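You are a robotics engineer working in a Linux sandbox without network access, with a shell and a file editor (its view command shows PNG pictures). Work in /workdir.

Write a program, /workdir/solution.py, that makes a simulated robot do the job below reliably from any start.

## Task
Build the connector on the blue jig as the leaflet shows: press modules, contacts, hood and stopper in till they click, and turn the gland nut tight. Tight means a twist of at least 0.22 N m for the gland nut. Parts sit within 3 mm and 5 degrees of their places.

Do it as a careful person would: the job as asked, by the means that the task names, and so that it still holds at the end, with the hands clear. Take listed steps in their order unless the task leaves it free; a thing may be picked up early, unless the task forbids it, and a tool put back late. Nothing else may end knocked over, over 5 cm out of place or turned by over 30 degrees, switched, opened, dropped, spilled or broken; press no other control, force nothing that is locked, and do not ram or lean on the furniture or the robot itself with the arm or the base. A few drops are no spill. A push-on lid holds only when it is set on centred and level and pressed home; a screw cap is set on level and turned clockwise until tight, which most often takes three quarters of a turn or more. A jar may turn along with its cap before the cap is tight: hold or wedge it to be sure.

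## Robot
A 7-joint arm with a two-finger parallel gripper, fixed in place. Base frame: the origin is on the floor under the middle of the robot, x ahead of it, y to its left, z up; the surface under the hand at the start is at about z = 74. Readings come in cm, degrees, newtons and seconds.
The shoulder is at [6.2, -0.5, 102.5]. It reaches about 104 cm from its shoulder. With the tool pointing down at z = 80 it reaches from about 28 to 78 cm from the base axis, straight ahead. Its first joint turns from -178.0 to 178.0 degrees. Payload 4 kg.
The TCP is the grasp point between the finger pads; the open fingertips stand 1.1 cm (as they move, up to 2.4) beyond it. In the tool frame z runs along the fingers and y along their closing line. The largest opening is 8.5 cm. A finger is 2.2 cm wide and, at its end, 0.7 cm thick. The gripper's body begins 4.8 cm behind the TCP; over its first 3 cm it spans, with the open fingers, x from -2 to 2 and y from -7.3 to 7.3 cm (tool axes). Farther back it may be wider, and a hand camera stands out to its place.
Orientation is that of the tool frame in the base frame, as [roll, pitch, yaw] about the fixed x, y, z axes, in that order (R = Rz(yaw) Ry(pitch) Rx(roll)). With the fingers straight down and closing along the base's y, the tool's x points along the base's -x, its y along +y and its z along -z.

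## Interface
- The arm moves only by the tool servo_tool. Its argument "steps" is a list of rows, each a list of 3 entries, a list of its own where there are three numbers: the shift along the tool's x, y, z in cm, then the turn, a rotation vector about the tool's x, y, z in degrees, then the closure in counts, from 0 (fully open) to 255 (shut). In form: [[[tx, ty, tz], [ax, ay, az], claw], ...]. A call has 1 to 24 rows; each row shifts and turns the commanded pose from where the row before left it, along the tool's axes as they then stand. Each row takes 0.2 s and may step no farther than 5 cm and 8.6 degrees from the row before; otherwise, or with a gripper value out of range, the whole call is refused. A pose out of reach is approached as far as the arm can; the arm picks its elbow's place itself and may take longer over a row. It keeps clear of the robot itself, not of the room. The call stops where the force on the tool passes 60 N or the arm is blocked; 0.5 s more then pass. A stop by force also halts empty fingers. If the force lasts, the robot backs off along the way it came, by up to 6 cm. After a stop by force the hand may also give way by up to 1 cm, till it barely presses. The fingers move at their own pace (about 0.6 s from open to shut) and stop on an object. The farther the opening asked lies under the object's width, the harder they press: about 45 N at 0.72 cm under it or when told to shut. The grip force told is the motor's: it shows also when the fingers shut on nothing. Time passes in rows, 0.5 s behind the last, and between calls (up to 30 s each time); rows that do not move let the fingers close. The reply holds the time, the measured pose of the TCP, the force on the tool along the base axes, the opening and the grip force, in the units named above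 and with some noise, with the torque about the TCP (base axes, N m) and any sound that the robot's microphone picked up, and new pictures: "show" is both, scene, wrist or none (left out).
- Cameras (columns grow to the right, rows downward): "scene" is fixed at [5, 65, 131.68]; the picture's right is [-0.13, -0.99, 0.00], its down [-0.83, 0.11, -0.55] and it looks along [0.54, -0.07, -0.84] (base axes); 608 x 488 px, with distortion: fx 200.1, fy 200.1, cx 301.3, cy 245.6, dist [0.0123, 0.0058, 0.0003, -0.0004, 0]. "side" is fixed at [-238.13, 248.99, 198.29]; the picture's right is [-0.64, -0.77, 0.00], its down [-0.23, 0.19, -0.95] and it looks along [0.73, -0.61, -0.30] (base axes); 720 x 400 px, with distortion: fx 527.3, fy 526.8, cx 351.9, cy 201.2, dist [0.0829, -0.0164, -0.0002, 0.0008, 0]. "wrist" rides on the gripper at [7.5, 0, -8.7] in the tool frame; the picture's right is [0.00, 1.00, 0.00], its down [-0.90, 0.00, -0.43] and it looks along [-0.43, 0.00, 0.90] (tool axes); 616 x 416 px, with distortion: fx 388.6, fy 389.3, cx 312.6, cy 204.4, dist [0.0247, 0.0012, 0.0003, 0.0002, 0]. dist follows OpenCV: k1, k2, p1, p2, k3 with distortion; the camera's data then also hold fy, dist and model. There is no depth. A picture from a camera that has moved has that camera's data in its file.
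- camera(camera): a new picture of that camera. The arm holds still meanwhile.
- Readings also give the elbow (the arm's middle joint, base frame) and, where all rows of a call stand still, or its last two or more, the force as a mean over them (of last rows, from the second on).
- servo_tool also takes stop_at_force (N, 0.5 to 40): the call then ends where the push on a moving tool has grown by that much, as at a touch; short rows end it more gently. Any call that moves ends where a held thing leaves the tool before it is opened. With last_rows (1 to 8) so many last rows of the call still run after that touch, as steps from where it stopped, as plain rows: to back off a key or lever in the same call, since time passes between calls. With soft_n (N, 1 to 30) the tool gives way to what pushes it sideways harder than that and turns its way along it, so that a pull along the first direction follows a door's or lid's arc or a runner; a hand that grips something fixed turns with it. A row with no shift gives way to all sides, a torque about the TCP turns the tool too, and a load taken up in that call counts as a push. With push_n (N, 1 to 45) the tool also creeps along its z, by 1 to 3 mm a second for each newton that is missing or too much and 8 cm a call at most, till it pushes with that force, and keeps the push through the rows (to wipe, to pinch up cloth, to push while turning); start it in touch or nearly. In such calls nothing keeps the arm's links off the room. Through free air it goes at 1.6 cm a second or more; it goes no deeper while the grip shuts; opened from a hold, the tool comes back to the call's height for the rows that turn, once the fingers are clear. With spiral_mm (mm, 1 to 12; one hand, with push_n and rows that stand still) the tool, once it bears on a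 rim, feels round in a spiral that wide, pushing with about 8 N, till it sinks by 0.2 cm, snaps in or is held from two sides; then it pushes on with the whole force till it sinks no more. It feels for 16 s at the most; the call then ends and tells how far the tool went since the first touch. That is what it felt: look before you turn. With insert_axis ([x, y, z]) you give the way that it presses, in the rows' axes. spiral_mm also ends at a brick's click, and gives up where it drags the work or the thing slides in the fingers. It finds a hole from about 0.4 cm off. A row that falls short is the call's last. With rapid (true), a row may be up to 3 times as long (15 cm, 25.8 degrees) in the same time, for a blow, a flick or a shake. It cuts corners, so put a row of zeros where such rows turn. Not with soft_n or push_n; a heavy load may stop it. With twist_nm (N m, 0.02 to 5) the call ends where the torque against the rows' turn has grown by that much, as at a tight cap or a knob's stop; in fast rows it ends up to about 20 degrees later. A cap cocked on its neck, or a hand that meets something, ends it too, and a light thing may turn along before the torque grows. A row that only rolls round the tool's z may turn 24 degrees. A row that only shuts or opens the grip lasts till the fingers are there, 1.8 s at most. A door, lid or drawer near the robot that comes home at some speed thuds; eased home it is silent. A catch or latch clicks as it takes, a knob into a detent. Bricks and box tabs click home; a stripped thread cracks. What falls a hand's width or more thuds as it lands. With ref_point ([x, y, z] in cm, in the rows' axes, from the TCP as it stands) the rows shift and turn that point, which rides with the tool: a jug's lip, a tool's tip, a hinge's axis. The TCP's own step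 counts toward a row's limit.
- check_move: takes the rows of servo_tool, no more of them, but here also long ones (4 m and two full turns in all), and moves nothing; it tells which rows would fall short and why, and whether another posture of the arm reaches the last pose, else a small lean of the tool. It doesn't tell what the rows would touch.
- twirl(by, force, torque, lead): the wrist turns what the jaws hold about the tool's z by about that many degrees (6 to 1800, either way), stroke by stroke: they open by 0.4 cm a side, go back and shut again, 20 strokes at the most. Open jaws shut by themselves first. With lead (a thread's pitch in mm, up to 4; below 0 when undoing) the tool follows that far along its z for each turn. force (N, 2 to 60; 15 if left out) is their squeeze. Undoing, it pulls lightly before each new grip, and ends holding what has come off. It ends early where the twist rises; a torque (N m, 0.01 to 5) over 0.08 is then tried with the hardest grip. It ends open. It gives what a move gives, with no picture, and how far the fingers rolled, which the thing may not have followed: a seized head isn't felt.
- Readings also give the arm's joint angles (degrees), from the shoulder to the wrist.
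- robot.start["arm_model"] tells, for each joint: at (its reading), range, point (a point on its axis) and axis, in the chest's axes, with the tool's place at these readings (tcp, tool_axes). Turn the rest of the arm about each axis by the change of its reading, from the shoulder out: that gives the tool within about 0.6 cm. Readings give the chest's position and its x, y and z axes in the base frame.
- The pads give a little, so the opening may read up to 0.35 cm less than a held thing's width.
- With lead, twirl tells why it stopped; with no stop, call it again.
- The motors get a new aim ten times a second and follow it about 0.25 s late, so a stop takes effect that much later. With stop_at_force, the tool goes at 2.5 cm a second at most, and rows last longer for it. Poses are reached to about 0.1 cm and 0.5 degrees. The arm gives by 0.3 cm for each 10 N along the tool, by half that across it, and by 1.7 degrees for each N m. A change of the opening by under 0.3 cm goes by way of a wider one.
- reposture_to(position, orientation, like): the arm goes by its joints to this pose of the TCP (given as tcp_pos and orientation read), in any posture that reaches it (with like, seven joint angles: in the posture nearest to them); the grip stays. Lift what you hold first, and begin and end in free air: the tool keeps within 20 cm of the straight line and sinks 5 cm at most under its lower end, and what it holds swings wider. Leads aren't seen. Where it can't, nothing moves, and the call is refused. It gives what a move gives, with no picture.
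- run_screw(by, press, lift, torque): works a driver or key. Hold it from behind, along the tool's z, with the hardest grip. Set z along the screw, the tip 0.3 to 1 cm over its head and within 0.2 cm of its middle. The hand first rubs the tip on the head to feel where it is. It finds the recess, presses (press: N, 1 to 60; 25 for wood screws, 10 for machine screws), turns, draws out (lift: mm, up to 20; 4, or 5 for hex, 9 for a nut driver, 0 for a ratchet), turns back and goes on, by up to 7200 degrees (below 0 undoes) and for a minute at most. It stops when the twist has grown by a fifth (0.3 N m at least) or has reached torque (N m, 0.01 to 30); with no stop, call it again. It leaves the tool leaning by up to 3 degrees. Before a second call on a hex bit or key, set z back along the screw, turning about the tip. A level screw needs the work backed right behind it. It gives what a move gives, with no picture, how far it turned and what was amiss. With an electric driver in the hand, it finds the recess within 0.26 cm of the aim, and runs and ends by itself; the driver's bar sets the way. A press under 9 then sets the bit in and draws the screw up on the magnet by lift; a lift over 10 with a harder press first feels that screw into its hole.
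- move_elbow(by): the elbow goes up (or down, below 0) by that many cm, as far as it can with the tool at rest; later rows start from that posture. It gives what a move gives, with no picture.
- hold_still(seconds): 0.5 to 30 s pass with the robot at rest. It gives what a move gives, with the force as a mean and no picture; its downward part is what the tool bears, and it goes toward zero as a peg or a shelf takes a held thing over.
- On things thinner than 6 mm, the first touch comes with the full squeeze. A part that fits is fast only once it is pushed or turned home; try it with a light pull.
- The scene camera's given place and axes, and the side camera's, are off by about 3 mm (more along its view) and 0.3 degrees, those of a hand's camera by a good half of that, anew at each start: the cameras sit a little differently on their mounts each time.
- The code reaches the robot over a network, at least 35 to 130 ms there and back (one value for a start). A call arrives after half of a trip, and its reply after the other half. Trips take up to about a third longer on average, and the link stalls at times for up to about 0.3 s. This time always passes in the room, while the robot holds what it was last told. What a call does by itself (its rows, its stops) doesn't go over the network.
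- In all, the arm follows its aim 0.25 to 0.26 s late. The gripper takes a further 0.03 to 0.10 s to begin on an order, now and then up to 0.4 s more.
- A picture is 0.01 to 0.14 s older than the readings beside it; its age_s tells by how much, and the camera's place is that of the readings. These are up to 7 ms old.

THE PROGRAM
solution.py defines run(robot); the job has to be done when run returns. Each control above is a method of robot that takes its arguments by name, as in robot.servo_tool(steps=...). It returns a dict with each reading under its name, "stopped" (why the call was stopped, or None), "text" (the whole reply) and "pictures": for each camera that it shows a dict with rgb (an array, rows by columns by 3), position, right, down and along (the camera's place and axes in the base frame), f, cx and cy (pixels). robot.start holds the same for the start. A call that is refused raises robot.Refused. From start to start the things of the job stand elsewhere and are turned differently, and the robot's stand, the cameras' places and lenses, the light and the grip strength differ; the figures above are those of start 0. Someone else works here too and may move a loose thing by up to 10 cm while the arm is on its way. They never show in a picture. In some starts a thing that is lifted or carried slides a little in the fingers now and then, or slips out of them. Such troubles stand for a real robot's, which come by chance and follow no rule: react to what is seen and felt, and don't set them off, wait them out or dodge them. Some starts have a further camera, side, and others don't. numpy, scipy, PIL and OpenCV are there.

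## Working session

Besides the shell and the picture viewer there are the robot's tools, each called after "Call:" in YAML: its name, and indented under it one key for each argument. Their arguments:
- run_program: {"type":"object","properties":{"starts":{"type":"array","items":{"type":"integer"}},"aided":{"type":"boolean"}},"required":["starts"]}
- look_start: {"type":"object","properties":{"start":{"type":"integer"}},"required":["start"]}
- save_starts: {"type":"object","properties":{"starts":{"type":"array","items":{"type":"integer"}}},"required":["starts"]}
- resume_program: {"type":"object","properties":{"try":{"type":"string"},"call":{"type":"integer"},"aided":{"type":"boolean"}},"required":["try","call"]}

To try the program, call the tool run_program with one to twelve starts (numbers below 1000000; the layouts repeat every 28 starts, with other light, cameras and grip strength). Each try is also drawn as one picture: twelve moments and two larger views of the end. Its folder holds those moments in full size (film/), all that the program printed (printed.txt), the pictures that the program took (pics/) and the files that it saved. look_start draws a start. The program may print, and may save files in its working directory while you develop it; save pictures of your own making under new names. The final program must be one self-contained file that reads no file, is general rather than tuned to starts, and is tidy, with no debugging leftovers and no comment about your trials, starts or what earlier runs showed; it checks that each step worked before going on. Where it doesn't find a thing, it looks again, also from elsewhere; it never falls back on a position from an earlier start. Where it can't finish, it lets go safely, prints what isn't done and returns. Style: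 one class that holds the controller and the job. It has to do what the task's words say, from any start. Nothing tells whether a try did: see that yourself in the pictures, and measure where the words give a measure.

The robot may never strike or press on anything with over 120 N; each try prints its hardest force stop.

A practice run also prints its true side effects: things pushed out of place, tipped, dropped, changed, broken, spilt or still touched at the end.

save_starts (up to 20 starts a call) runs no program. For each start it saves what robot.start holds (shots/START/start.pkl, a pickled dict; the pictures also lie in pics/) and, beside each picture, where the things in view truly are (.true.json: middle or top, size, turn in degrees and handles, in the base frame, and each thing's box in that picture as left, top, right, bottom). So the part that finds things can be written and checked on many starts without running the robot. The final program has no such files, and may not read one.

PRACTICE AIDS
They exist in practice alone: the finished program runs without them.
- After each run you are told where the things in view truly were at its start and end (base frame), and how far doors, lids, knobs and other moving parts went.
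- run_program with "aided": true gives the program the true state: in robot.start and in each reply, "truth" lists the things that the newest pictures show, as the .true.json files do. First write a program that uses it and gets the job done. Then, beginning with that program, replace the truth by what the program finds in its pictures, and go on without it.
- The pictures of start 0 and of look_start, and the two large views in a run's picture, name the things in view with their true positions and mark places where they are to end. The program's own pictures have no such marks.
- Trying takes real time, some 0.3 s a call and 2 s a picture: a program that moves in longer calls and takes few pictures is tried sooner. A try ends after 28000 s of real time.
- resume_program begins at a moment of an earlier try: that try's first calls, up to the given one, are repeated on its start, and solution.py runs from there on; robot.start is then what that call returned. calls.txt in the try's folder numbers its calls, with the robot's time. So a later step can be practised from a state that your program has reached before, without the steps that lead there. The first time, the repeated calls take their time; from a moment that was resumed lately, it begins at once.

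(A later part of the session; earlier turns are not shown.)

```bash
cd /workdir && cat src/p1_see.py
```

```text
    # ---------------------------------------------------------------- pictures

    def snap(self):
        """A picture from the wrist, with what is needed to measure in it."""
        picture = self.robot.camera(camera="wrist")["pictures"]["wrist"]
        return self.view_of(picture)

    def view_of(self, picture):
        view = SimpleNamespace(picture=picture, tool=self.tool, opening=self.reading["grip_width"], shades={},
                               image=cv2.GaussianBlur(picture["rgb"].astype(np.float32), (0, 0), 0.6))
        view.past_fingers = self.free_mask(view, [(view.tool, self.fingers(view.opening, 0.12))])
        view.free = view.past_fingers
        if self.held:
            view.free = view.free & self.free_mask(view, [(view.tool @ self.held.grip, self.held.kind.solids)])
        on_table = self.shade(view, "yellow", 1.0)
        grey = view.image[..., 0]
        view.level = np.median(grey[on_table]) if on_table.mean() > 0.03 else np.percentile(grey[view.free], 75)
        view.shades = {}
        return view

    @staticmethod
    def fingers(opening, pad=0.0):
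        """The fingers and their links as prisms in the tool frame."""
        tip, half = fingertip(opening), opening / 2
        parts = ((1.1, 0, 0.75, 0, 3.8), (0.9, 0.5, 1.35, 0.6, 3.8), (1.4, 0.2, 2.1, 3.2, 4.6),
                 (1.95, 0.1, 3.2, 4.0, 7.5))
        return [box(a + pad, (outer - inner) / 2 + pad, tip - high - pad, tip - low + pad,
                    y=sign * (half + (outer + inner) / 2))
                for sign in (-1, 1) for a, inner, outer, low, high in parts]

    def eye(self, view):
        return view.tool @ self.mount

    def project(self, view, points, eye=None):
        picture = view.picture
        local = carry(inverse(self.eye(view) if eye is None else eye), points)
        depth = np.maximum(local[..., 2], 0.5)
        x, y = np.clip(local[..., 0] / depth, -3, 3), np.clip(local[..., 1] / depth, -3, 3)
        k1, k2, p1, p2 = picture.get("dist", np.zeros(4))[:4]
        r2 = x * x + y * y
        scale = 1 + (k1 + k2 * np.minimum(r2, 1.5)) * np.minimum(r2, 1.5)
        u = x * scale + 2 * p1 * x * y + p2 * (r2 + 2 * x * x)
        v = y * scale + p1 * (r2 + 2 * y * y) + 2 * p2 * x * y
        return np.stack([picture["f"] * u + picture["cx"], picture.get("fy", picture["f"]) * v + picture["cy"]], -1)

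    def free_mask(self, view, bodies):
        """The pixels that these bodies, given as (pose, prisms), leave free."""
        mask = np.ones(view.picture["rgb"].shape[:2], np.uint8)
        for pose, prisms in bodies:
            for prism in prisms:
                pixels = self.project(view, carry(pose, hull(prism)))
                cv2.fillConvexPoly(mask, cv2.convexHull(np.round(pixels).astype(np.int32)), 0)
        return cv2.erode(mask, np.ones((5, 5)), borderValue=0) > 0

    def shade(self, view, colour, level=None):
        """The pixels of a colour."""
        if colour not in view.shades:
            smooth = cv2.GaussianBlur(view.image, (0, 0), 0.6)
            hue, saturation, value = cv2.split(cv2.cvtColor((smooth * self.balance).astype(np.float32),
                                                            cv2.COLOR_RGB2HSV))
            channels = (np.where(hue > 320, hue - 360, hue), saturation, value / (level or view.level))
            ranges = SHADES[colour][:2] if level else SHADES[colour]
            inside = [(channel >= low) & (channel <= high) for channel, (low, high) in zip(channels, ranges)]
            view.shades[colour] = np.all(inside, axis=0) & view.past_fingers
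        return view.shades[colour]

    @staticmethod
    def lookup(image, pixels):
        """The nearest pixels' values; zero outside the picture's margin for masks."""
        columns = np.clip(np.rint(pixels[..., 0]).astype(int), 0, image.shape[1] - 1)
        rows = np.clip(np.rint(pixels[..., 1]).astype(int), 0, image.shape[0] - 1)
        return image[rows, columns]

    # ---------------------------------------------------------------- fitting

    def bodies(self, without=()):
        return [(thing.pose, thing.kind.solids) for name, thing in self.things.items() if name not in without]

    @staticmethod
    def gap(bodies, points, reach=6.0):
        """The distance of each point from the nearest body, up to reach."""
        least = np.full(points.shape[:-1], reach)
        flat = points.reshape(-1, 3)
        for pose, prisms in bodies:
            local = carry(inverse(pose), flat)
            low, high = local.min(0) - reach, local.max(0) + reach
            for p in prisms:
                if (p.x + p.a > low[0] and p.x - p.a < high[0] and p.y + p.b > low[1] and p.y - p.b < high[1]
                        and p.z1 > low[2] and p.z0 < high[2]):
                    least = np.minimum(least, distance(p, local).reshape(least.shape))
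        return least

    def in_sight(self, view, points, bodies, mask):
        rays = unit(self.eye(view)[:3, 3] - points)
        steps = np.r_[0.12, np.arange(0.3, 4, 0.3), np.arange(4, 10, 0.6), 11, 13, 16, 20]
        steps = steps[steps < np.linalg.norm(self.eye(view)[:3, 3] - points, axis=1).min()]
        hidden = self.gap(bodies, points[:, None] + steps[:, None] * rays[:, None], 0.1).min(1) < -0.04
        return ~hidden & self.lookup(mask, self.project(view, points))

    def contour(self, view, kind, pose):
        """What of a thing's outlines faces the camera: points, tangents, outward normals, dark side."""
        eye = carry(inverse(pose), self.eye(view)[:3, 3])
        rows = []
        for prism, side, dark, bevel in kind.outlines:
            rim, normals = border(prism, 0.5)
            normals = normals * side
            near = np.sum((eye - rim) * normals, 1) > 0
            for end, z, rounding in ((1, prism.z1, bevel), (-1, prism.z0, 0)):
                points = rim - rounding * normals + (z - rounding) * UP
                tangents = np.cross(UP, normals)
                outward = unit(np.cross(tangents, eye - points))
                outward *= np.sign(np.sum(outward * (normals + end * UP), 1))[:, None]
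                edge = np.c_[points + rounding * outward, tangents, outward, np.full(len(rim), dark * side)]
                rows.append(edge[near != (end * (eye[2] - z) > 0)])
            toward = (eye - (prism.x, prism.y, 0)) * (1, 1, 0)
            if side > 0 and prism.z1 - prism.z0 > 1 and near.any():
                for sign in (-1, 1):
                    edge = np.zeros(3)
                    for _ in range(3):
                        normal = sign * unit(np.cross(UP, toward - edge))
                        edge = np.sign(normal) * (prism.a - prism.r, prism.b - prism.r, 0) + prism.r * normal
                    for z in np.arange(prism.z0 + 0.3, prism.z1 - 0.2 - bevel, 0.4):
                        rows.append(np.r_[edge + (prism.x, prism.y, z), UP, normal, dark][None])
        rows = np.concatenate(rows)
        return carry(pose, rows[:, :3]), rows[:, 3:6] @ pose[:3, :3].T, rows[:, 6:9] @ pose[:3, :3].T, rows[:, 9]

    def edges(self, view, parts, others, span, mask):
        """Seeks the edges of parts, given as (kind, pose), within span pixels of where they are expected."""
        points, tangents, outward, dark = map(np.concatenate, zip(*(self.contour(view, *part) for part in parts)))
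        bodies = others + [(pose, kind.solids) for kind, pose in parts]
        seen = (self.in_sight(view, points + 0.06 * outward, bodies, mask)
                & self.in_sight(view, points - 0.1 * outward, others, mask))
        share = seen.mean()
        if not seen.any():
            return None
        points, tangents, outward, dark = points[seen], tangents[seen], outward[seen], dark[seen]
        pixels = self.project(view, points)
        along = unit(self.project(view, points + 0.01 * tangents) - pixels)
        across = along[:, ::-1] * (1, -1)
        across *= np.sign(np.sum(across * (self.project(view, points + 0.01 * outward) - pixels), 1))[:, None]
        offsets = np.arange(-span - 1, span + 1.01, 0.25)
        profile = 0
        for slide in (-1, 0, 1):
            at = ((pixels + slide * along)[:, None] + offsets[:, None] * across[:, None]).astype(np.float32)
            profile = profile + cv2.remap(view.image, at[..., 0], at[..., 1], cv2.INTER_LINEAR,
                                          borderMode=cv2.BORDER_REPLICATE) / 3
        change = (profile[:, 6:] - profile[:, :-6]) * 180 / view.level
        offsets = offsets[3:-3]
        strength = np.where(dark[:, None] == 0, np.linalg.norm(change, axis=2), dark[:, None] * change.sum(2) / 1.73)
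        left, middle, right = strength[:, :-2], strength[:, 1:-1], strength[:, 2:]
        peaks = np.where((middle >= left) & (middle >= right) & (middle > 5), middle, 0)
        best = np.argmax(np.sqrt(peaks) * np.exp(-0.5 * (offsets[1:-1] / span) ** 2), 1)
        pick = np.arange(len(best)), best
        bend = np.minimum(left[pick] - 2 * middle[pick] + right[pick], -1e-6)
        offset = offsets[1:-1][best] + 0.25 * np.clip((left[pick] - right[pick]) / (2 * bend), -1, 1)
        return SimpleNamespace(view=view, points=points, across=across, found=pixels + offset[:, None] * across,
                               weight=np.minimum(peaks[pick] / 20, 1), offset=offset, share=share)

    def fit(self, views, parts, spread, others, spans=(8, 5, 3, 2), tolerance=0.08, in_hand=False, mount_spread=None,
            frame=None):
        """Moves parts, given as (kind, pose), as one body onto the edges in the views.

        spread: how far the body may be off in each of the six directions of frame (by default the first
        part's pose). With mount_spread, the camera's place on the hand is corrected too.
        Returns the motion, the share of the visible outline that matches, and its count of points and its share.
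        """
        frame = parts[0][1] if frame is None else frame
        spread = np.r_[spread, np.zeros(6) if mount_spread is None else mount_spread]
        free = np.nonzero(spread)[0]
        state, mount = np.zeros(12), self.mount
        slack = {id(view): max(1.0, tolerance * self.scale(view, frame)) for view in views}

        def motion(values):
            return frame @ nudge(values[:6]) @ inverse(frame)

        def misses(values, back):
            return np.concatenate([np.sum(e.across * (self.project(
                e.view, carry(motion(values) @ back, e.points), e.view.tool @ mount @ nudge(values[6:])) - e.found), 1)
                for e in found])

        for span in (*spans, None):
            moved = [(kind, motion(state) @ pose) for kind, pose in parts]
            found = [self.edges(view, moved, others, span or round(slack[id(view)]) + 1.5,
                                view.past_fingers if in_hand else view.free) for view in views]
            found = [e for e in found if e]
            if not found:
                return SimpleNamespace(motion=np.eye(4), match=0.0, count=0, share=0.0, change=state[:6])
            weight = np.concatenate([e.weight for e in found])
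            back = inverse(motion(state))
            for _ in range(4 if span and len(free) else 0):
                miss = misses(state, back)
                slopes = np.stack([misses(state + 0.01 * np.eye(12)[i], back) - miss for i in free], 1) * 100
                trust = weight / (1 + (miss / max(0.5, span / 4)) ** 2)
                prior = 1 / spread[free] ** 2
                state[free] -= np.linalg.solve(slopes.T @ (trust[:, None] * slopes) + np.diag(prior),
                                               slopes.T @ (trust * miss) + prior * state[free])
            self.mount = mount @ nudge(state[6:])
        close = np.concatenate([np.abs(e.offset) < slack[id(e.view)] for e in found])
        return SimpleNamespace(motion=motion(state), match=np.mean(close * np.minimum(2 * weight, 1)), count=len(close),
                               share=max(e.share for e in found), change=state[:6])

    def scale(self, view, pose):
        """Pixels per cm at a pose."""
        return view.picture["f"] / apart(self.eye(view), pose)

    def colour_share(self, views, kind, pose, others):
        """The share of a thing's visible spots that have its colour."""
        spots = carry(pose, kind.spots if is_upright(pose) or kind.colour == "paper" else flanks(kind))
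        hits = [self.lookup(self.shade(view, kind.colour), self.project(view, spots))
                [self.in_sight(view, spots, others + [(pose, kind.solids)], view.free)] for view in views]
        hits = np.concatenate(hits)
        return min(hits.mean() / (GOLD_SHARE if kind.colour == "gold" else 1), 1) if len(hits) else 0.0

    # ---------------------------------------------------------------- finding

    def flattened(self, views, masks, kind, points):
        """Maps over a level grid of points: in how many views each is in sight, has the kind's colour,
        and lies on an edge, the last for four directions."""
        maps = np.zeros((6, *points.shape[:2]), np.float32)
        for view, mask in zip(views, masks):
            pixels = self.project(view, points).astype(np.float32)
            seen = cv2.remap(np.uint8(mask), pixels, None, cv2.INTER_NEAREST)
            if seen.any():
                flat = cv2.remap(view.image, pixels, None, cv2.INTER_LINEAR) / np.float32(0.25 * view.level)
                maps[0] += seen
                maps[1] += seen * cv2.remap(np.uint8(self.shade(view, kind.colour)), pixels, None, cv2.INTER_NEAREST)
                for k, way in enumerate(np.array([(1, 0), (1, 1), (0, 1), (-1, 1)])):
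                    change = np.roll(flat, way, (0, 1)) - np.roll(flat, -way, (0, 1))
                    maps[2 + k] += seen * np.minimum(np.sqrt(np.einsum("ijk,ijk->ij", change, change)), 1)
        return maps

    def guesses(self, views, masks, kind, turns, low, high, count):
        """The best few poses for a kind, by its colour and top outlines, between two corners on the table."""
        rims = [(*border(o.prism, 1.5), o.prism.z1) for o in kind.outlines[:5]
                if o.prism.z1 >= kind.spots[0, 2] - 1.5]
        rim = np.concatenate([points + (0, 0, z) for points, _, z in rims])
        normals = np.concatenate([normals for _, normals, _ in rims])
        margin = int(np.linalg.norm(np.r_[rim, kind.spots][:, :2], axis=1).max() / kind.step) + 2
        rows, columns = np.maximum((high - low)[:2] // kind.step, 1).astype(int)
        cells = np.mgrid[-margin:rows + margin, -margin:columns + margin, 0:1][..., 0].transpose(1, 2, 0)
        layers = {}

        def share(points, channels):
            hits, tries = np.zeros((2, rows, columns), np.float32)
            for (i, j), z, channel in zip(np.rint(points[:, :2] / kind.step).astype(int) + margin,
                                          points[:, 2].round(1), channels):
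                if z not in layers:
                    sheet = carry(self.table, low + cells * kind.step + z * UP)
                    layers[z] = self.flattened(views, masks, kind, sheet)
                tries += layers[z][0, i:i + rows, j:j + columns]
                hits += layers[z][channel, i:i + rows, j:j + columns]
            return hits / np.maximum(tries + 0.15 * len(points), 0.8 * len(points))

        score, which = np.zeros((rows, columns), np.float32), np.zeros((rows, columns), int)
        for index, pose in enumerate(turns):
            ways = np.rint(heading(pose[:3, :3] @ normals.T) / 45).astype(int) % 4
            new = share(carry(pose, kind.spots), [1] * len(kind.spots)) * share(carry(pose, rim), 2 + ways)
            which[new > score] = index
            score = np.maximum(score, new)
        best = []
        while len(best) < count and score.max() > 0.08:
            i, j = np.unravel_index(score.argmax(), score.shape)
            best.append((score[i, j], self.table @ shift(*low + np.array([i, j, 0]) * kind.step) @ turns[which[i, j]]))
            score[max(i - 5, 0):i + 6, max(j - 5, 0):j + 6] = 0
        return best

    def floor(self, name, points, reach=0.0):
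        """The height over the table of the highest stand within reach of each point."""
        heights = np.zeros(points.shape[:-1])
        for stand in {"block", "rest", "jig"} & set(self.things) - {name}:
            local = carry(inverse(self.things[stand].pose), points) * (1, 1, 0) + UP
            for prism in self.things[stand].kind.solids:
                heights = np.maximum(heights, prism.z1 * (distance(prism._replace(z0=0, z1=2), local) < reach))
        return heights

    def known_parts(self, name):
        """All that is known but this thing, with the assembly part by part, as (kind, pose), the lowest first."""
        parts = [(other, thing.pose) for other, thing in self.things.items() if other != name]
        parts += [(other, self.things["jig"].pose @ shift(*seat)) for other, seat in self.fitted if name != "jig"]
        return sorted(((KINDS[sort_of(other)], pose) for other, pose in parts), key=lambda part: part[1][2, 3])

    def candidates(self, views, name, low, high, fallen):
        """Rough poses for a thing that rests level between two corners on the table, with their scores."""
        kind = self.kinds[sort_of(name)]
        rivals = [(pose, other.solids) for other, pose in self.known_parts(name)
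                  if other.colour in lookalikes(kind.colour) or kind.colour == "wood"]
        masks = [view.free & self.free_mask(view, rivals) for view in views]
        lies = [(np.eye(4), kind, kind.levels)]
        if fallen:
            area = carry(self.table, grid(*(np.arange(a, b, 1.0) for a, b in zip(low, high)), 0))
            levels, counts = np.unique(self.floor(name, area), return_counts=True)
            levels = {0, *levels[counts > 14]}
            lies = [(np.eye(4), kind, levels | set(kind.levels)), (*toppled(kind), levels)][:1 + (name != "gasket")]
        found = []
        for lie, look, levels in lies:
            step = np.degrees(1.5 * kind.step / np.linalg.norm(look.spots[:, :2], axis=1).max())
            turns = [turn(z=yaw) for yaw in np.arange(0, look.period or 1, step)]
            if name == "leaflet":
                turns = [turn(z=yaw) @ turn(x=SHEET_SLOPE) for yaw in range(-120, -59, 2)]
            for level in levels:
                for rough, pose in self.guesses(views, masks, look, turns, np.r_[low, level], np.r_[high, level], 3):
                    stands = abs(self.floor(name, pose[:3, 3], 3.5 * is_big(kind)) - level) < 0.8
                    found.append((rough * (1.0 if stands else 0.7), pose @ lie))
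        return sorted(found, key=lambda guess: -guess[0])[:8 if fallen else 4]

    def evidence(self, view, name):
        """A map of a picture: 1 for a part's colour where nothing known accounts for it, below 0 for other colours."""
        colour = KINDS[sort_of(name)].colour
        alike = np.zeros(view.free.shape)
        for other, pose in self.known_parts(name):
            alike[~self.free_mask(view, [(pose, other.solids)])] = other.colour in lookalikes(colour)
        return np.float32(view.free * np.where(self.shade(view, colour), 1 - alike, -0.4))

    def tumbled(self, views, name, low, high):
        """Rough poses for a small part that may lie any way on anything, by its silhouettes, with their scores."""
        kind, maps = KINDS[sort_of(name)], [self.evidence(view, name) for view in views]
        spans = [np.arange(a, b, 0.4) for a, b in zip((*low, 0.4), (*high, top(self.kinds["jig"]) + 7))]
        points = carry(self.table, np.stack(np.meshgrid(*spans), -1).reshape(-1, 3))
        middle, size = shift(*points.mean(0)), max(prism.a for prism in kind.solids)
        density = sum(self.lookup(cv2.GaussianBlur(shown, (0, 0), 0.5 * size * self.scale(view, middle)) * view.free,
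                                  self.project(view, points)) for view, shown in zip(views, maps))
        points, density = points[density > 0.25], density[density > 0.25]
        if not len(points):
            return []
        density[self.gap(self.room + self.bodies([name]), points) > 0.7 * top(kind)] = 0
        density[self.gap(self.room + self.bodies([name, "jig"]), points) < -0.3] = 0
        found = []
        for _ in range(4):
            if density.max() > 0:
                point = points[density.argmax()]
                found += self.silhouettes(views, maps, kind, point)
                density[np.linalg.norm(points - point, axis=1) < top(kind)] = 0
        return sorted(found, key=lambda guess: -guess[0])[:8]

    def silhouettes(self, views, maps, kind, point):
        """The few poses of a kind near a point whose silhouettes best cover the evidence, with their scores."""
        line = np.linspace(-0.4, 0.4, 13) * top(kind)
        places = point + np.concatenate([grid(line, line, z) for z in line])
        poses, hulls = attitudes(kind), [hull(prism) for prism in kind.solids]
        scores = np.zeros((len(poses), len(places)))
        for view, shown in zip(views, maps):
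            middle, scale = self.project(view, point), self.scale(view, shift(*point))
            if self.lookup(view.free, middle):
                half = int(0.5 * scale * top(kind)) + 2
                patch = cv2.getRectSubPix(shown, (8 * half, 8 * half), tuple(middle))
                patch = cv2.resize(patch, None, fx=0.5, fy=0.5, interpolation=cv2.INTER_AREA) / scale ** 2
                pixels = (self.project(view, places) - middle) / 2 + half
                for score, pose in zip(scores, poses):
                    shape = np.zeros((2 * half, 2 * half), np.float32)
                    for points in hulls:
                        drawn = (self.project(view, point + carry(pose, points)) - middle) / 2 + half - 0.5
                        cv2.fillConvexPoly(shape, cv2.convexHull(np.int32(16 * drawn)), 1, shift=4)
                    score += self.lookup(cv2.matchTemplate(np.float32(patch), shape, cv2.TM_CCORR), pixels)
        best = []
        for k in np.argsort(-scores.max(1)):
            pose = shift(*places[scores[k].argmax()]) @ poses[k]
            likeness = [np.abs(np.diag(pose[:3, :3].T @ other[:3, :3]))[0 if kind.period else 2:] for _, other in best]
            if len(best) < 4 and scores[k].max() > 0 and all(cosines.min() < 0.9 for cosines in likeness):
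                best.append((scores[k].max(), pose))
        return best

    def find(self, views, name, around=None, radius=120.0, fallen=False):
        """Seeks a thing in views, all over the table or round a point, and notes it down if it is there."""
        kind, others = self.kinds[sort_of(name)], self.bodies([name])
        middle = np.zeros(2) if around is None else carry(inverse(self.table), around)[:2]
        bounds = np.maximum(middle - radius, -self.table_size / 2), np.minimum(middle + radius, self.table_size / 2)
        guesses = self.candidates(views, name, *bounds, fallen and is_big(kind))
        if fallen and not is_big(kind):
            guesses = self.tumbled(views, name, *bounds) + [(0, pose) for _, pose in guesses[:2]]
        best = None
        for rough, pose in guesses:
            if best and rough < 0.6 * guesses[0][0] and best.score > (0.75 if fallen else 0.5):
                break
            near = self.showing(views, kind, pose)
            pose, match = (self.refine_fallen if fallen else self.refine)(near, name, pose, others)
            score = match * self.colour_share(near, kind, pose, others) if near else 0
            merit = score if fallen else score ** 2 * rough
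            if score > 0.4 and (not best or merit > best.merit):
                best = SimpleNamespace(kind=kind, pose=pose, score=score, merit=merit)
        if best:
            along = self.things[name].pose[:3, 0] if name in self.things else -self.table[:3, 1]
            if kind.period == 180 and best.pose[:3, 0] @ along < 0:
                best.pose = best.pose @ turn(z=180)
            self.things[name] = best
        return bool(best)

    def showing(self, views, kind, pose):
        """The views that take in a good part of a thing."""
        spots = carry(pose, kind.spots)
        return [view for view in views if self.lookup(view.free, self.project(view, spots)).mean() > 0.3]

    def refine(self, views, name, pose, others):
        """Fits a thing that stands level; housing and hood may also lean on something."""
        kind = self.kinds[sort_of(name)]
        spread = (1, 1, 0, 0, 0, 10 if kind.period or not is_upright(pose) else 0)
        spans, tolerance = ((8, 5, 3, 2), 0.1) if kind.step < 0.5 else ((13, 8, 5, 4), 0.5 * kind.step)
        result = self.fit(views, [(kind, pose)], spread, others, spans, tolerance, frame=shift(*pose[:3, 3]))
        if name in ("housing", "hood") and len(views) > 1:
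            leaning = self.fit(views, [(kind, pose)], (1, 1, 1, 8, 8, 10), others, (13, 10, 8, 6, 4, 3, 2), tolerance)
            if leaning.match > result.match + 0.04 and np.linalg.norm(leaning.change[3:5]) > 1.5:
                result = leaning
        return result.motion @ pose, result.match

    def laid_flat(self, kind, pose, others):
        """A pose tipped onto the part's nearest face, and moved up or down onto what is close under it."""
        up, middle = pose[2, :3], carry(pose, UP * top(kind) / 2)
        face = up * (np.abs(up) == np.abs(up).max()) if kind.period or abs(up[2]) > 0.7 else up * (1, 1, 0)
        axis = np.cross(pose[:3, :3] @ unit(face), UP)
        pose = shift(*middle) @ turn(*unit(axis) * np.degrees(np.arcsin(np.linalg.norm(axis)))) @ shift(*-middle) @ pose
        rises = np.arange(-1.2, 1.2, 0.04)
        clear = self.gap(self.room + others, carry(pose, skin(kind)) + rises[:, None, None] * UP).min(1) > 0
        return shift(z=rises[clear.argmax()]) @ pose if clear.argmax() else pose

    def refine_fallen(self, views, name, pose, others):
        """Fits a part that may lie flat or lean on something, either end up. It has to rest on something."""
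        kind = self.kinds[sort_of(name)]
        to_middle, points = shift(z=top(kind) / 2), np.r_[skin(kind), flanks(kind)]

        def settle(start, spread=(1, 1, 1, 15, 15, 15), spans=(13, 10, 8, 5, 3, 2)):
            result = self.fit(views, [(kind, start)], spread, others, spans, 0.1, frame=start @ to_middle)
            result.pose = result.motion @ start
            return result

        def likelihood(fitted):
            floats = self.gap(self.room + others, carry(fitted, points)).min() > 0.4
            inner = carry(fitted, points[points[:, 2] > (0.7 * top(kind) if fitted[2, 2] > 0.98 else -1)])
            hollow = ["jig"] * (not is_big(kind) and len(self.fitted) > 0)
            sunk = min(self.gap(self.bodies([name, *hollow]), inner).min(),
                       self.gap(self.room, carry(fitted, points)).min()) < -0.4
            return 0.55 if floats or sunk else 1.0

        fits = [self.refine(views, name, pose if is_big(kind) else self.laid_flat(kind, pose, others), others)]
        across, middle = unit(np.cross(UP, pose[:3, 2]) + 0.01 * pose[:3, 0]), (pose @ to_middle)[:3, 3]
        for tilt in (0, 25, -25)[:(len(views) > 1) * (3 if is_big(kind) else 1)]:
            start = shift(*middle) @ turn(*tilt * across) @ shift(*-middle) @ pose
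            start[2, 3] += carry(pose, points)[:, 2].min() - carry(start, points)[:, 2].min()
            result = settle(start)
            fits.append((result.pose, result.match - 0.06))
        pose, match = max(fits, key=lambda fit: fit[1] * likelihood(fit[0]))
        if name in ("gasket", "grommet"):  # they have no upper end
            pose = pose @ shift(z=top(kind)) @ turn(x=180) if pose[2, 2] < 0 else pose
        elif len(views) > 1:
            head = kind.solids[0]
            flips = (top(kind), head.z0 + head.z1)[:1 + (name == "stopper")]
            ends = [settle(start, (0.2, 0.2, 0.2, 1, 1, 1), (4, 3, 2))
                    for start in (pose, *(pose @ shift(z=z) @ turn(x=180) for z in flips))]
            best = max(ends, key=lambda end: end.count * (end.match * likelihood(end.pose) - 0.35))
            if best is not ends[0]:
                pose, match = best.pose, best.match - 0.04
        return pose, match * likelihood(pose)
```

```bash
cd /workdir && sed -n 1,380p src/p3_job.py
```

```text
    def viewpoint(self, point, far, swing=0, slant=0, bearing=0):
        """A pose from which to see a point from about that far, if there is one. The hand is swung round the upright
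        and slanted toward the robot, or toward a bearing beside it."""
        wishes = product((0, 6, 14), range(-120, 121, 30), range(-30, 41, 10))
        for more, yaw, tilt in sorted(wishes, key=lambda w: w[0] / 6 + abs(w[1] - swing) / 50 + abs(w[2] - slant) / 14):
            eye = shift(*point) @ turn(z=self.azimuth(point) + bearing) @ turn(y=-tilt) @ shift(z=far + more)
            pose = eye @ turn(z=yaw) @ turn(y=-20) @ DOWN @ shift(*-self.mount[:3, 3])
            sight = np.linspace(point, eye[:3, 3], 20)[3:]
            by_mast = self.azimuth(carry(pose, -30 * UP)) > max(MAST_AZIMUTH, self.azimuth(point) + 3)
            if (not by_mast and self.solve(pose) is not None and self.clearance([pose], 8.5, load=self.held) > 3
                    and self.gap(self.bodies(set(self.things) - {"leaflet"}), sight).min() > 1):
                return pose
        return None

    def look_at(self, point, *wishes):
        """Pictures of a point, from as many of the viewpoints wished for as there is room for."""
        views = []
        for wish in wishes:
            pose = self.viewpoint(point, *wish)
            if pose is not None:
                self.travel(pose)
                views.append(self.snap())
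        return views

    def middle(self, name):
        thing = self.things[name]
        if name in self.astray or name != "leaflet" and not is_upright(thing.pose):
            return carry(thing.pose, UP * top(thing.kind) / 2)
        return carry(thing.pose, UP * thing.kind.spots[0, 2])

    def looks(self, name):
        """Near pictures of a thing where it is taken to be; of a big one from two sides."""
        wishes = [(27, -50, 20), (27, 50, -10)] if is_big(self.things[name].kind) else [(22, 0, 0)]
        return self.look_at(self.middle(name), *wishes)

    def look_round(self, point, far):
        return self.look_at(point, (far, -30, 30, 60), (far, 0, -30, 0), (far, 30, 30, -60))

    def searches(self, name):
        """Pictures in which to seek a thing, ever farther afield, with the place and the radius to seek it in."""
        if name in self.things:
            point = self.middle(name)
            if name not in self.astray:
                yield self.looks(name), point, 14
            yield self.look_round(point, 32), point, 15
        yield self.sweep(), None, 120
        depth, half = self.table_size / 2
        for point in carry(self.table, grid((-depth / 2, depth / 2), np.linspace(10 - half, half - 10, 5), 0)):
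            if self.gap(self.bodies(set(self.things) - {"leaflet"}), point) > 3:
                yield self.look_at(point, (34,)), point, 18

    def locate(self, name):
        """Finds a thing afresh, and returns near pictures of it. A small part that is not plainly seen to stand
        is sought again as one that may have toppled."""
        if not self.held:
            self.open_to(8.5, move=False)
        if name == "stopper":  # from above, it looks the same either end up
            self.astray.add(name)
        big = is_big(KINDS[sort_of(name)])
        for views, point, radius in self.searches(name):
            fallen = name in self.astray
            found = views and self.find(views, name, point, radius, fallen)
            if found and (fallen or point is None or np.linalg.norm(self.middle(name) - point) > 3):
                near = self.look_round(self.middle(name), 23 + 4 * big) if fallen else self.looks(name)
                views = near if len(near) > 2 * fallen else views + near
                found = self.find(views, name, self.middle(name), 4, fallen)
            if not (big or fallen or found and self.things[name].score > 0.85):
                self.astray.add(name)
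            elif found:
                for other in {"housing", "hood"} & set(self.things) - {name}:
                    if apart(self.things[other].pose, self.things[name].pose) < 16:
                        self.find(views, other, self.middle(other), 4)
                self.astray.discard(name)
                self.note_room()
                return views
        if sort_of(name) in FITTINGS:
            self.astray.add(name)
        raise Trouble(f"the {name} is not to be found")

    def take_stock(self):
        """Finds the things on the table and sets the camera's place on the hand right."""
        views = self.sweep()
        if not self.find(views, "leaflet") and not self.find(self.sweep(), "leaflet"):
            raise Trouble("the leaflet is not to be found")
        if not self.find(views, "jig"):
            self.locate("jig")
        self.find_parts(views)
        self.calibrate()
        for name in set(self.things) - {"jig"}:
            thing = self.things[name]
            near = self.showing(views, thing.kind, thing.pose)
            thing.pose = self.refine(near, name, thing.pose, self.bodies([name]))[0]
        return self.read_leaflet(views)

    def find_parts(self, views):
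        """Seeks the parts, and the wooden stands where the parts that belong on them are."""
        for stand, names in (("rest", ("hood", "housing", "gasket")), ("block", COLOURS)):
            places = [self.middle(name) for name in names if self.find(views, name)]
            if places:
                self.find(views, stand, np.median(places, axis=0), 14)
        for name in ("nut", "grommet", "stopper"):
            self.find(views, name)

    def calibrate(self):
        """Fits the jig and the camera's place on the hand together, in pictures from all round."""
        for _ in range(3):
            views = self.look_at(self.middle("jig"), (27, -90, 0), (21, 0, 30), (20, 0, -20), (27, 90, 0))
            jig, mount = self.things["jig"], self.mount
            result = self.fit(views, [(jig.kind, jig.pose)], (1, 1, 0.04, 0, 0, 5), self.bodies(["jig"]),
                              (18, 12, 8, 5, 3, 2, 2), mount_spread=(0.3, 0.3, 0.4, 0.3, 0.3, 0.3))
            if result.match > 0.7:
                jig.pose = result.motion @ jig.pose
                self.table_z = self.table[2, 3] = jig.pose[2, 3]
                return
            self.mount = mount
            self.locate("jig")
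        raise Trouble("the jig cannot be measured")

    def read_leaflet(self, views):
        """The order of the modules in the leaflet's fourth picture, from the jig's -x end."""
        sheet = self.things["leaflet"].pose
        patch = grid((-0.2, 0, 0.2), (-0.25, 0, 0.25), 0)
        spots = np.c_[MODULE_SPOTS, np.zeros(4)][:, None] + patch
        for attempt in range(3):
            best = 0, ()
            for view, offset in product(views, grid(np.arange(-0.4, 0.5, 0.2), np.arange(-0.8, 0.9, 0.2), 0)):
                pixels = self.project(view, carry(sheet, spots + offset))
                share = {colour: self.lookup(self.shade(view, "grey" if colour == "white" else colour), pixels).mean(1)
                         for colour in COLOURS}
                for order in permutations(COLOURS):
                    best = max(best, (np.prod([share[colour][k] for k, colour in enumerate(order)]), order))
            if best[0] > 0.3:
                return best[1]
            views = self.look_at(carry(sheet, spots[1, 4]), (28, 30 * attempt, 40))
        raise Trouble("the leaflet cannot be read")

    def contacts(self):
        return [name for name in self.things if sort_of(name) == "contact"]

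    def find_contacts(self):
        """Notes down the contacts that stand in the block's holes; if it sees none, it looks from nearer."""
        for name in self.contacts():
            del self.things[name]
        views = self.locate("block")
        kind, line = KINDS["contact"], (np.arange(4) - 1.5) * CONTACT_PITCH
        block = self.things["block"].pose
        for _ in range(2):
            for k, hole in enumerate(grid(line, line, kind.levels[0])):
                pose, others = block @ shift(*hole), self.bodies()
                result = self.fit(views, [(kind, pose)], (0.3, 0.3, 0, 0, 0, 0), others)
                pose = result.motion @ pose
                if result.match > 0.5 and result.share > 0.25 and self.colour_share(views, kind, pose, others) > 0.4:
                    self.things[f"contact {k}"] = SimpleNamespace(kind=kind, pose=pose)
            if self.contacts():
                return
            quarters = carry(block, grid((-5, 5), (-5, 5), BLOCK_TOP))
            views = [view for point in quarters for view in self.look_at(point, (22,))]

    # ---------------------------------------------------------------- taking parts up

    def grasps(self, name, askew, tight):
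        """Ways to take a part, the handiest first, each with the fingertips' pose on it and the tool's roll."""
        fitting, part = FITTINGS[sort_of(name)], self.things[name].pose
        upended = part[2, 2] < -0.87
        by_stem = upended and name == "stopper"
        holds = STEM_HOLDS if by_stem else fitting.side_holds + fitting.spare_holds * tight if askew else fitting.holds
        leans, grasps = range(-171, 181, 9) if askew else LEANS, []
        for rank, hold in enumerate(holds):
            sides = (90, -90) if hold.by_ends else (0,)
            for yaw, side, lean in product(hold.yaws, sides, [lean for lean in leans if abs(lean) <= hold.lean]):
                sine = np.sin(np.radians(lean))
                place = shift(*hold.at, hold.low + (-1.1 if by_stem else 1.1) * abs(sine))
                across = shift(z=hold.width / 2) @ turn(z=yaw) @ turn(x=side)
                tips = across @ place if hold.by_ends else place @ turn(z=yaw)
                stubby = hold is HOOD_NECK or upended  # the tips go past its axis, to get enough of it
                tips = tips @ shift(x=hold.aside + 0.7 * sine * stubby) @ turn(y=-lean)
                for roll in hold.rolls:
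                    axes = part @ tips @ turn(x=roll)
                    slant = np.degrees(np.arccos(np.clip(axes[2, 2], -1, 1)))
                    if slant < MOST_SLANT and abs(axes[2, 1]) < 0.5:
                        swing = wrap(heading(axes[:3, 1]) - 90 - self.azimuth(part[:3, 3]))
                        missed = sum(3 + 4 * (np.linalg.norm(turn_of(inverse(miss.axes) @ axes)) < 25)
                                     for miss in self.misses if miss.name == name and miss.hold == hold)
                        cost = (2 * rank + missed + max(abs(lean) * (not tight), slant) / 8 + abs(roll) / 2.5
                                + max(abs(swing) / 200, abs(swing) / 5 - 26) + 3 * abs(axes[2, 1]) * (slant > 30))
                        grasps.append(SimpleNamespace(
                            name=name, kind=self.things[name].kind, cost=cost, hold=hold, yaw=yaw, lean=lean, roll=roll,
                            slant=slant, tips=tips, axes=axes, opening=hold.width + (0.7 if tight else 1.4),
                            askew=askew, tight=tight, awkward=tight or abs(lean) > MOST_SLANT, lost=False))
        return sorted(grasps, key=lambda grasp: grasp.cost)

    @staticmethod
    def bite(grasp):
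        """How far inside the pads' edges they bear on a round part."""
        solid = min(grasp.kind.solids, key=lambda prism: abs(2 * prism.r - grasp.hold.width))
        x, _, z = carry(grasp.grip, np.linspace(solid.z0 * UP, solid.z1 * UP, 20)).T
        return np.minimum(1.1 - np.abs(x), fingertip(grasp.hold.width) - z).max()

    def reach_for(self, grasp):
        """Works a grasp out for a part where it is. Returns the hand's way to it, or None if there is no room."""
        part, width, itself = self.things[grasp.name].pose, grasp.hold.width, [grasp.name]
        back = DOWN @ shift(z=-fingertip(width))
        goal = part @ grasp.tips @ turn(x=grasp.roll) @ back
        deeper = 0.0
        if grasp.askew:
            deeper = min(0.6, self.clearance([shift(z=0.5) @ goal], width, itself, margin=-9) - 0.57)
            if deeper + 1.1 * abs(goal[2, 0]) < 0.22:
                return None
        tips = inverse(part) @ shift(z=-deeper) @ part @ grasp.tips
        grasp.hand, grasp.approach = tips @ back, tips @ turn(x=grasp.roll) @ back
        grasp.grip, goal = inverse(grasp.hand), part @ grasp.approach
        if grasp.askew and not grasp.kind.period and not grasp.hold.by_ends:
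            bite = self.bite(grasp)
            if bite < (0.16 if grasp.tight or width < 1.5 else 0.32):
                return None
            grasp.cost += 15 * max(min(0.5, 0.38 * width) - bite, 0)
        grasp.way = -goal[:3, 2] if grasp.askew else UP
        poses = [shift(*far * grasp.way) @ goal for far in (0, 1, 2, LIFT)] + [shift(z=LIFT) @ goal]
        room = self.clearance(poses, grasp.opening, itself, margin=0.0 if grasp.tight else 0.6)
        if room < (-0.06 if grasp.tight else 0.04 if grasp.askew else 0.13):
            return None
        return poses if all(self.solve(poses[k]) is not None for k in (0, -1)) else None

    def plan(self, name, seat):
        """Chooses how to hold a part where it is; if it can be, so that it can also be set on its seat."""
        best, settings = None, {}
        under = ["block", "rest"] if self.floor(name, self.middle(name)) else []
        for askew, tight in ((False, False), (True, False), (True, True))[not is_upright(self.things[name].pose):]:
            for grasp in self.grasps(name, askew, tight):
                if best and grasp.cost >= best.cost - 0.3:
                    break
                poses = self.reach_for(grasp)
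                if not poses:
                    continue
                room = self.clearance(poses, grasp.opening, [name, *under])
                grasp.cost += (8 if tight else 2) * max(0, 1 - room)
                key = grasp.hold, grasp.lean, grasp.yaw * bool(grasp.kind.period)
                if seat and key not in settings:
                    settings[key] = self.plan_setting(grasp, seat)
                if seat and settings[key]:
                    grasp.cost += settings[key].cost
                elif seat and not tight:  # it will be put down: stood up, but a contact only laid another way
                    grasp.cost += 12 + (sort_of(name) == "contact") * (grasp.slant - abs(grasp.lean)) / 8
                best = grasp if not best or grasp.cost < best.cost else best
            if best:
                return best
        self.astray.add(name)
        raise Trouble(f"no way to hold the {name}")

    def plan_setting(self, load, seat):
        """The best turn for a held part on its seat, and how far short of the seat the fingers have to stop."""
        fitting = FITTINGS[sort_of(load.name)]
        options = []
        for yaw in () if load.awkward else fitting.yaws:
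            across = sort_of(load.name) == "contact" and yaw not in SIDES
            yaw -= 0 if load.kind.period else load.yaw
            pose = self.things["jig"].pose @ shift(*seat) @ turn(z=yaw) @ load.hand
            roll = wrap(heading(pose[:3, 1]) + 90 - self.azimuth(pose[:3, 3]))
            backdrop = carry(inverse(self.table), pose[:3, 3] - 1.1 * (seat[2] + 7) * pose[:3, 0])
            dark = load.kind.colour == "black" and np.any(np.abs(backdrop[:2]) > self.table_size / 2)
            options.append((abs(roll) / 200 + 0.5 * dark + 2.5 * across, yaw, pose))
        best, others = None, set(self.things) - {"jig"}

        def is_clear(pose, z):
            return self.clearance([shift(z=z) @ pose], load.hold.width + 0.7, others) > 0.04

        for cost, yaw, pose in sorted(options, key=lambda option: option[0]):
            above = shift(z=fitting.mouth + 3) @ pose
            if (best and cost >= best.cost) or not is_clear(pose, fitting.stands):
                continue
            room = self.clearance([pose, above], load.hold.width + 1, [load.name, "jig"])
            if room > 0.5 and self.solve(pose) is not None and self.solve(above) is not None:
                short = next((z for z in np.arange(-0.7, fitting.stands, 0.1) if is_clear(pose, z)), fitting.stands)
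                cost += max(0, short - 1.2) + max(0, 2.5 - room)
                if not best or cost < best.cost:
                    best = SimpleNamespace(cost=cost, yaw=yaw, short=short)
        return best

    def track(self, name, views, spread=0.4):
        """Fits a thing to new pictures where it is taken to be, or close by. Returns whether it is there."""
        thing, others = self.things[name], self.bodies([name])
        leans = 1.5 if 0.87 < thing.pose[2, 2] < 0.9995 else 0
        spin = 3 if thing.kind.period or not is_upright(thing.pose) else 0

        def fitted(start):
            result = self.fit(views, [(thing.kind, start)], (spread, spread, 0.1 * leans, leans, leans, spin), others,
                              (14, 9, 5, 3, 2), frame=shift(*start[:3, 3]))
            return result.match, result.motion @ start

        match, pose = fitted(thing.pose)
        if match < 0.62:
            offsets = np.r_[ring(0.8, 0), ring(1.6, 0)[:8 * is_big(thing.kind)]]
            beside = max((fitted(shift(*offset) @ thing.pose) for offset in offsets), key=lambda fit: fit[0])
            match, pose = beside if beside[0] > match + 0.08 else (match, pose)
        if match < 0.5 or match < 0.72 and self.colour_share(views, thing.kind, pose, others) < 0.45:
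            return False
        thing.pose = pose
        return True

    def hover(self, name, seat):
        """Brings the open hand over a part and measures it there. Returns the grasp and its depth."""
        confirmed = False
        for _ in range(3):
            load = self.plan(name, seat)
            part = self.things[name].pose
            goal = part @ load.approach
            width = load.hold.width
            tips = carry(goal, grid((-1.1, 1.1), (-width / 2, width / 2), fingertip(width)))
            depth = np.max(carry(part, skin(load.kind)) @ load.way) - np.min(tips @ load.way)
            self.open_to(load.opening, move=False)
            far = depth + 2.5 + 2 * is_big(load.kind)
            self.misses.append(load)
            self.travel(self.raised(shift(*far * load.way) @ goal, 0))
            self.misses.pop()
            if self.track(name, [self.snap()]) or confirmed:
                return load, depth
            if load.askew:
                self.astray.add(name)
            elif sort_of(name) == "contact":
                self.find_contacts()
                break
            self.locate(name)
            confirmed = apart(self.things[name].pose, part) < 0.3
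        raise Trouble(f"the {name} is not where it was")

    def pick(self, name, seat=None):
        """Takes a part up."""
        if name not in self.things or name in self.astray or name in ("housing", "hood"):
            self.locate(name)
        load, depth = self.hover(name, seat)
        goal = self.things[name].pose @ load.approach
        self.misses.append(load)
        if load.askew or not is_big(load.kind) and sort_of(name) != "contact":
            self.astray.add(name)  # a grasp that fails may topple it
        self.sink(goal, (depth + 0.6,), slack=0.08 if load.tight else 0.2, way=load.way)
        if self.lower(goal, 0.1, 6, 0.35, load.way) and self.over(goal, load.way) > 0.3:
            raise Trouble(f"the fingers touched something beside the {name}")
        self.sink(goal, (), slack=0.12, way=load.way)
        miss = inverse(self.tool) @ goal
        self.open_to(0)
        if abs(self.reading["grip_width"] - load.hold.width) > 0.4:
            raise Trouble(f"the fingers did not shut on the {name}")
        self.misses.pop()
        self.astray.discard(name)
        load.grip = load.taken = shift(miss[0, 3], 0, miss[2, 3]) @ turn(y=turn_of(miss)[1]) @ inverse(load.hand)
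        del self.things[name]
        load.attitude = shift(*-self.tool[:3, 3]) @ self.tool
        self.held, self.clicked, self.second_look = load, False, True
        self.lift(LIFT)
        self.check_grip()

    def holds(self):
        gone = self.held.lost or "left the tool" in str(self.reading["stopped"])
        return self.reading["grip_width"] > 0.7 * self.held.hold.width - 0.2 and not gone

    def check_grip(self):
        if not self.holds():
            raise Trouble(f"the {self.held.name} has left the fingers")

    def check_hold(self):
        """Takes a picture and measures how the part lies in the fingers, where it may have slid down and swung."""
        self.check_grip()
        load, view = self.held, self.snap()
        frame, best = self.tool @ shift(z=1.5), (0.0, None)
        loose = load.askew and load.hold.width < 2 or load.hold is HOOD_NECK
        leaning = abs(load.lean) > 32
        for drop, swing in SLIDES:
            if abs(swing) > 20 * drop + 24 * leaning:
                continue
            spread = ((0.08, 0.05, 0.15, 2, 2, 2) if loose else (0.2, 0.05, 0.3, 0, 4, 0) if swing or leaning
                      else (0.05, 0.05, 0.3, 0, 1, 0))
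            pose = shift(z=-drop) @ frame @ turn(y=swing) @ inverse(frame) @ self.tool @ load.taken
            result = self.fit([view], [(load.kind, pose)], spread, [], in_hand=True, frame=frame)
            doubt = bool(drop or swing) * (0.11 + 0.02 * drop + abs(swing) / 500 + 2 / max(result.count, 1))
            best = max(best, (result.match - doubt, result.motion @ pose), key=lambda fit: fit[0])
            if best[0] > 0.8:
                break
        load.grip = inverse(self.tool) @ best[1] if best[0] > 0.5 else load.taken
        if np.linalg.norm(turn_of(load.grip @ inverse(load.taken))) > 14:
            load.taken, load.awkward = load.grip, True
```

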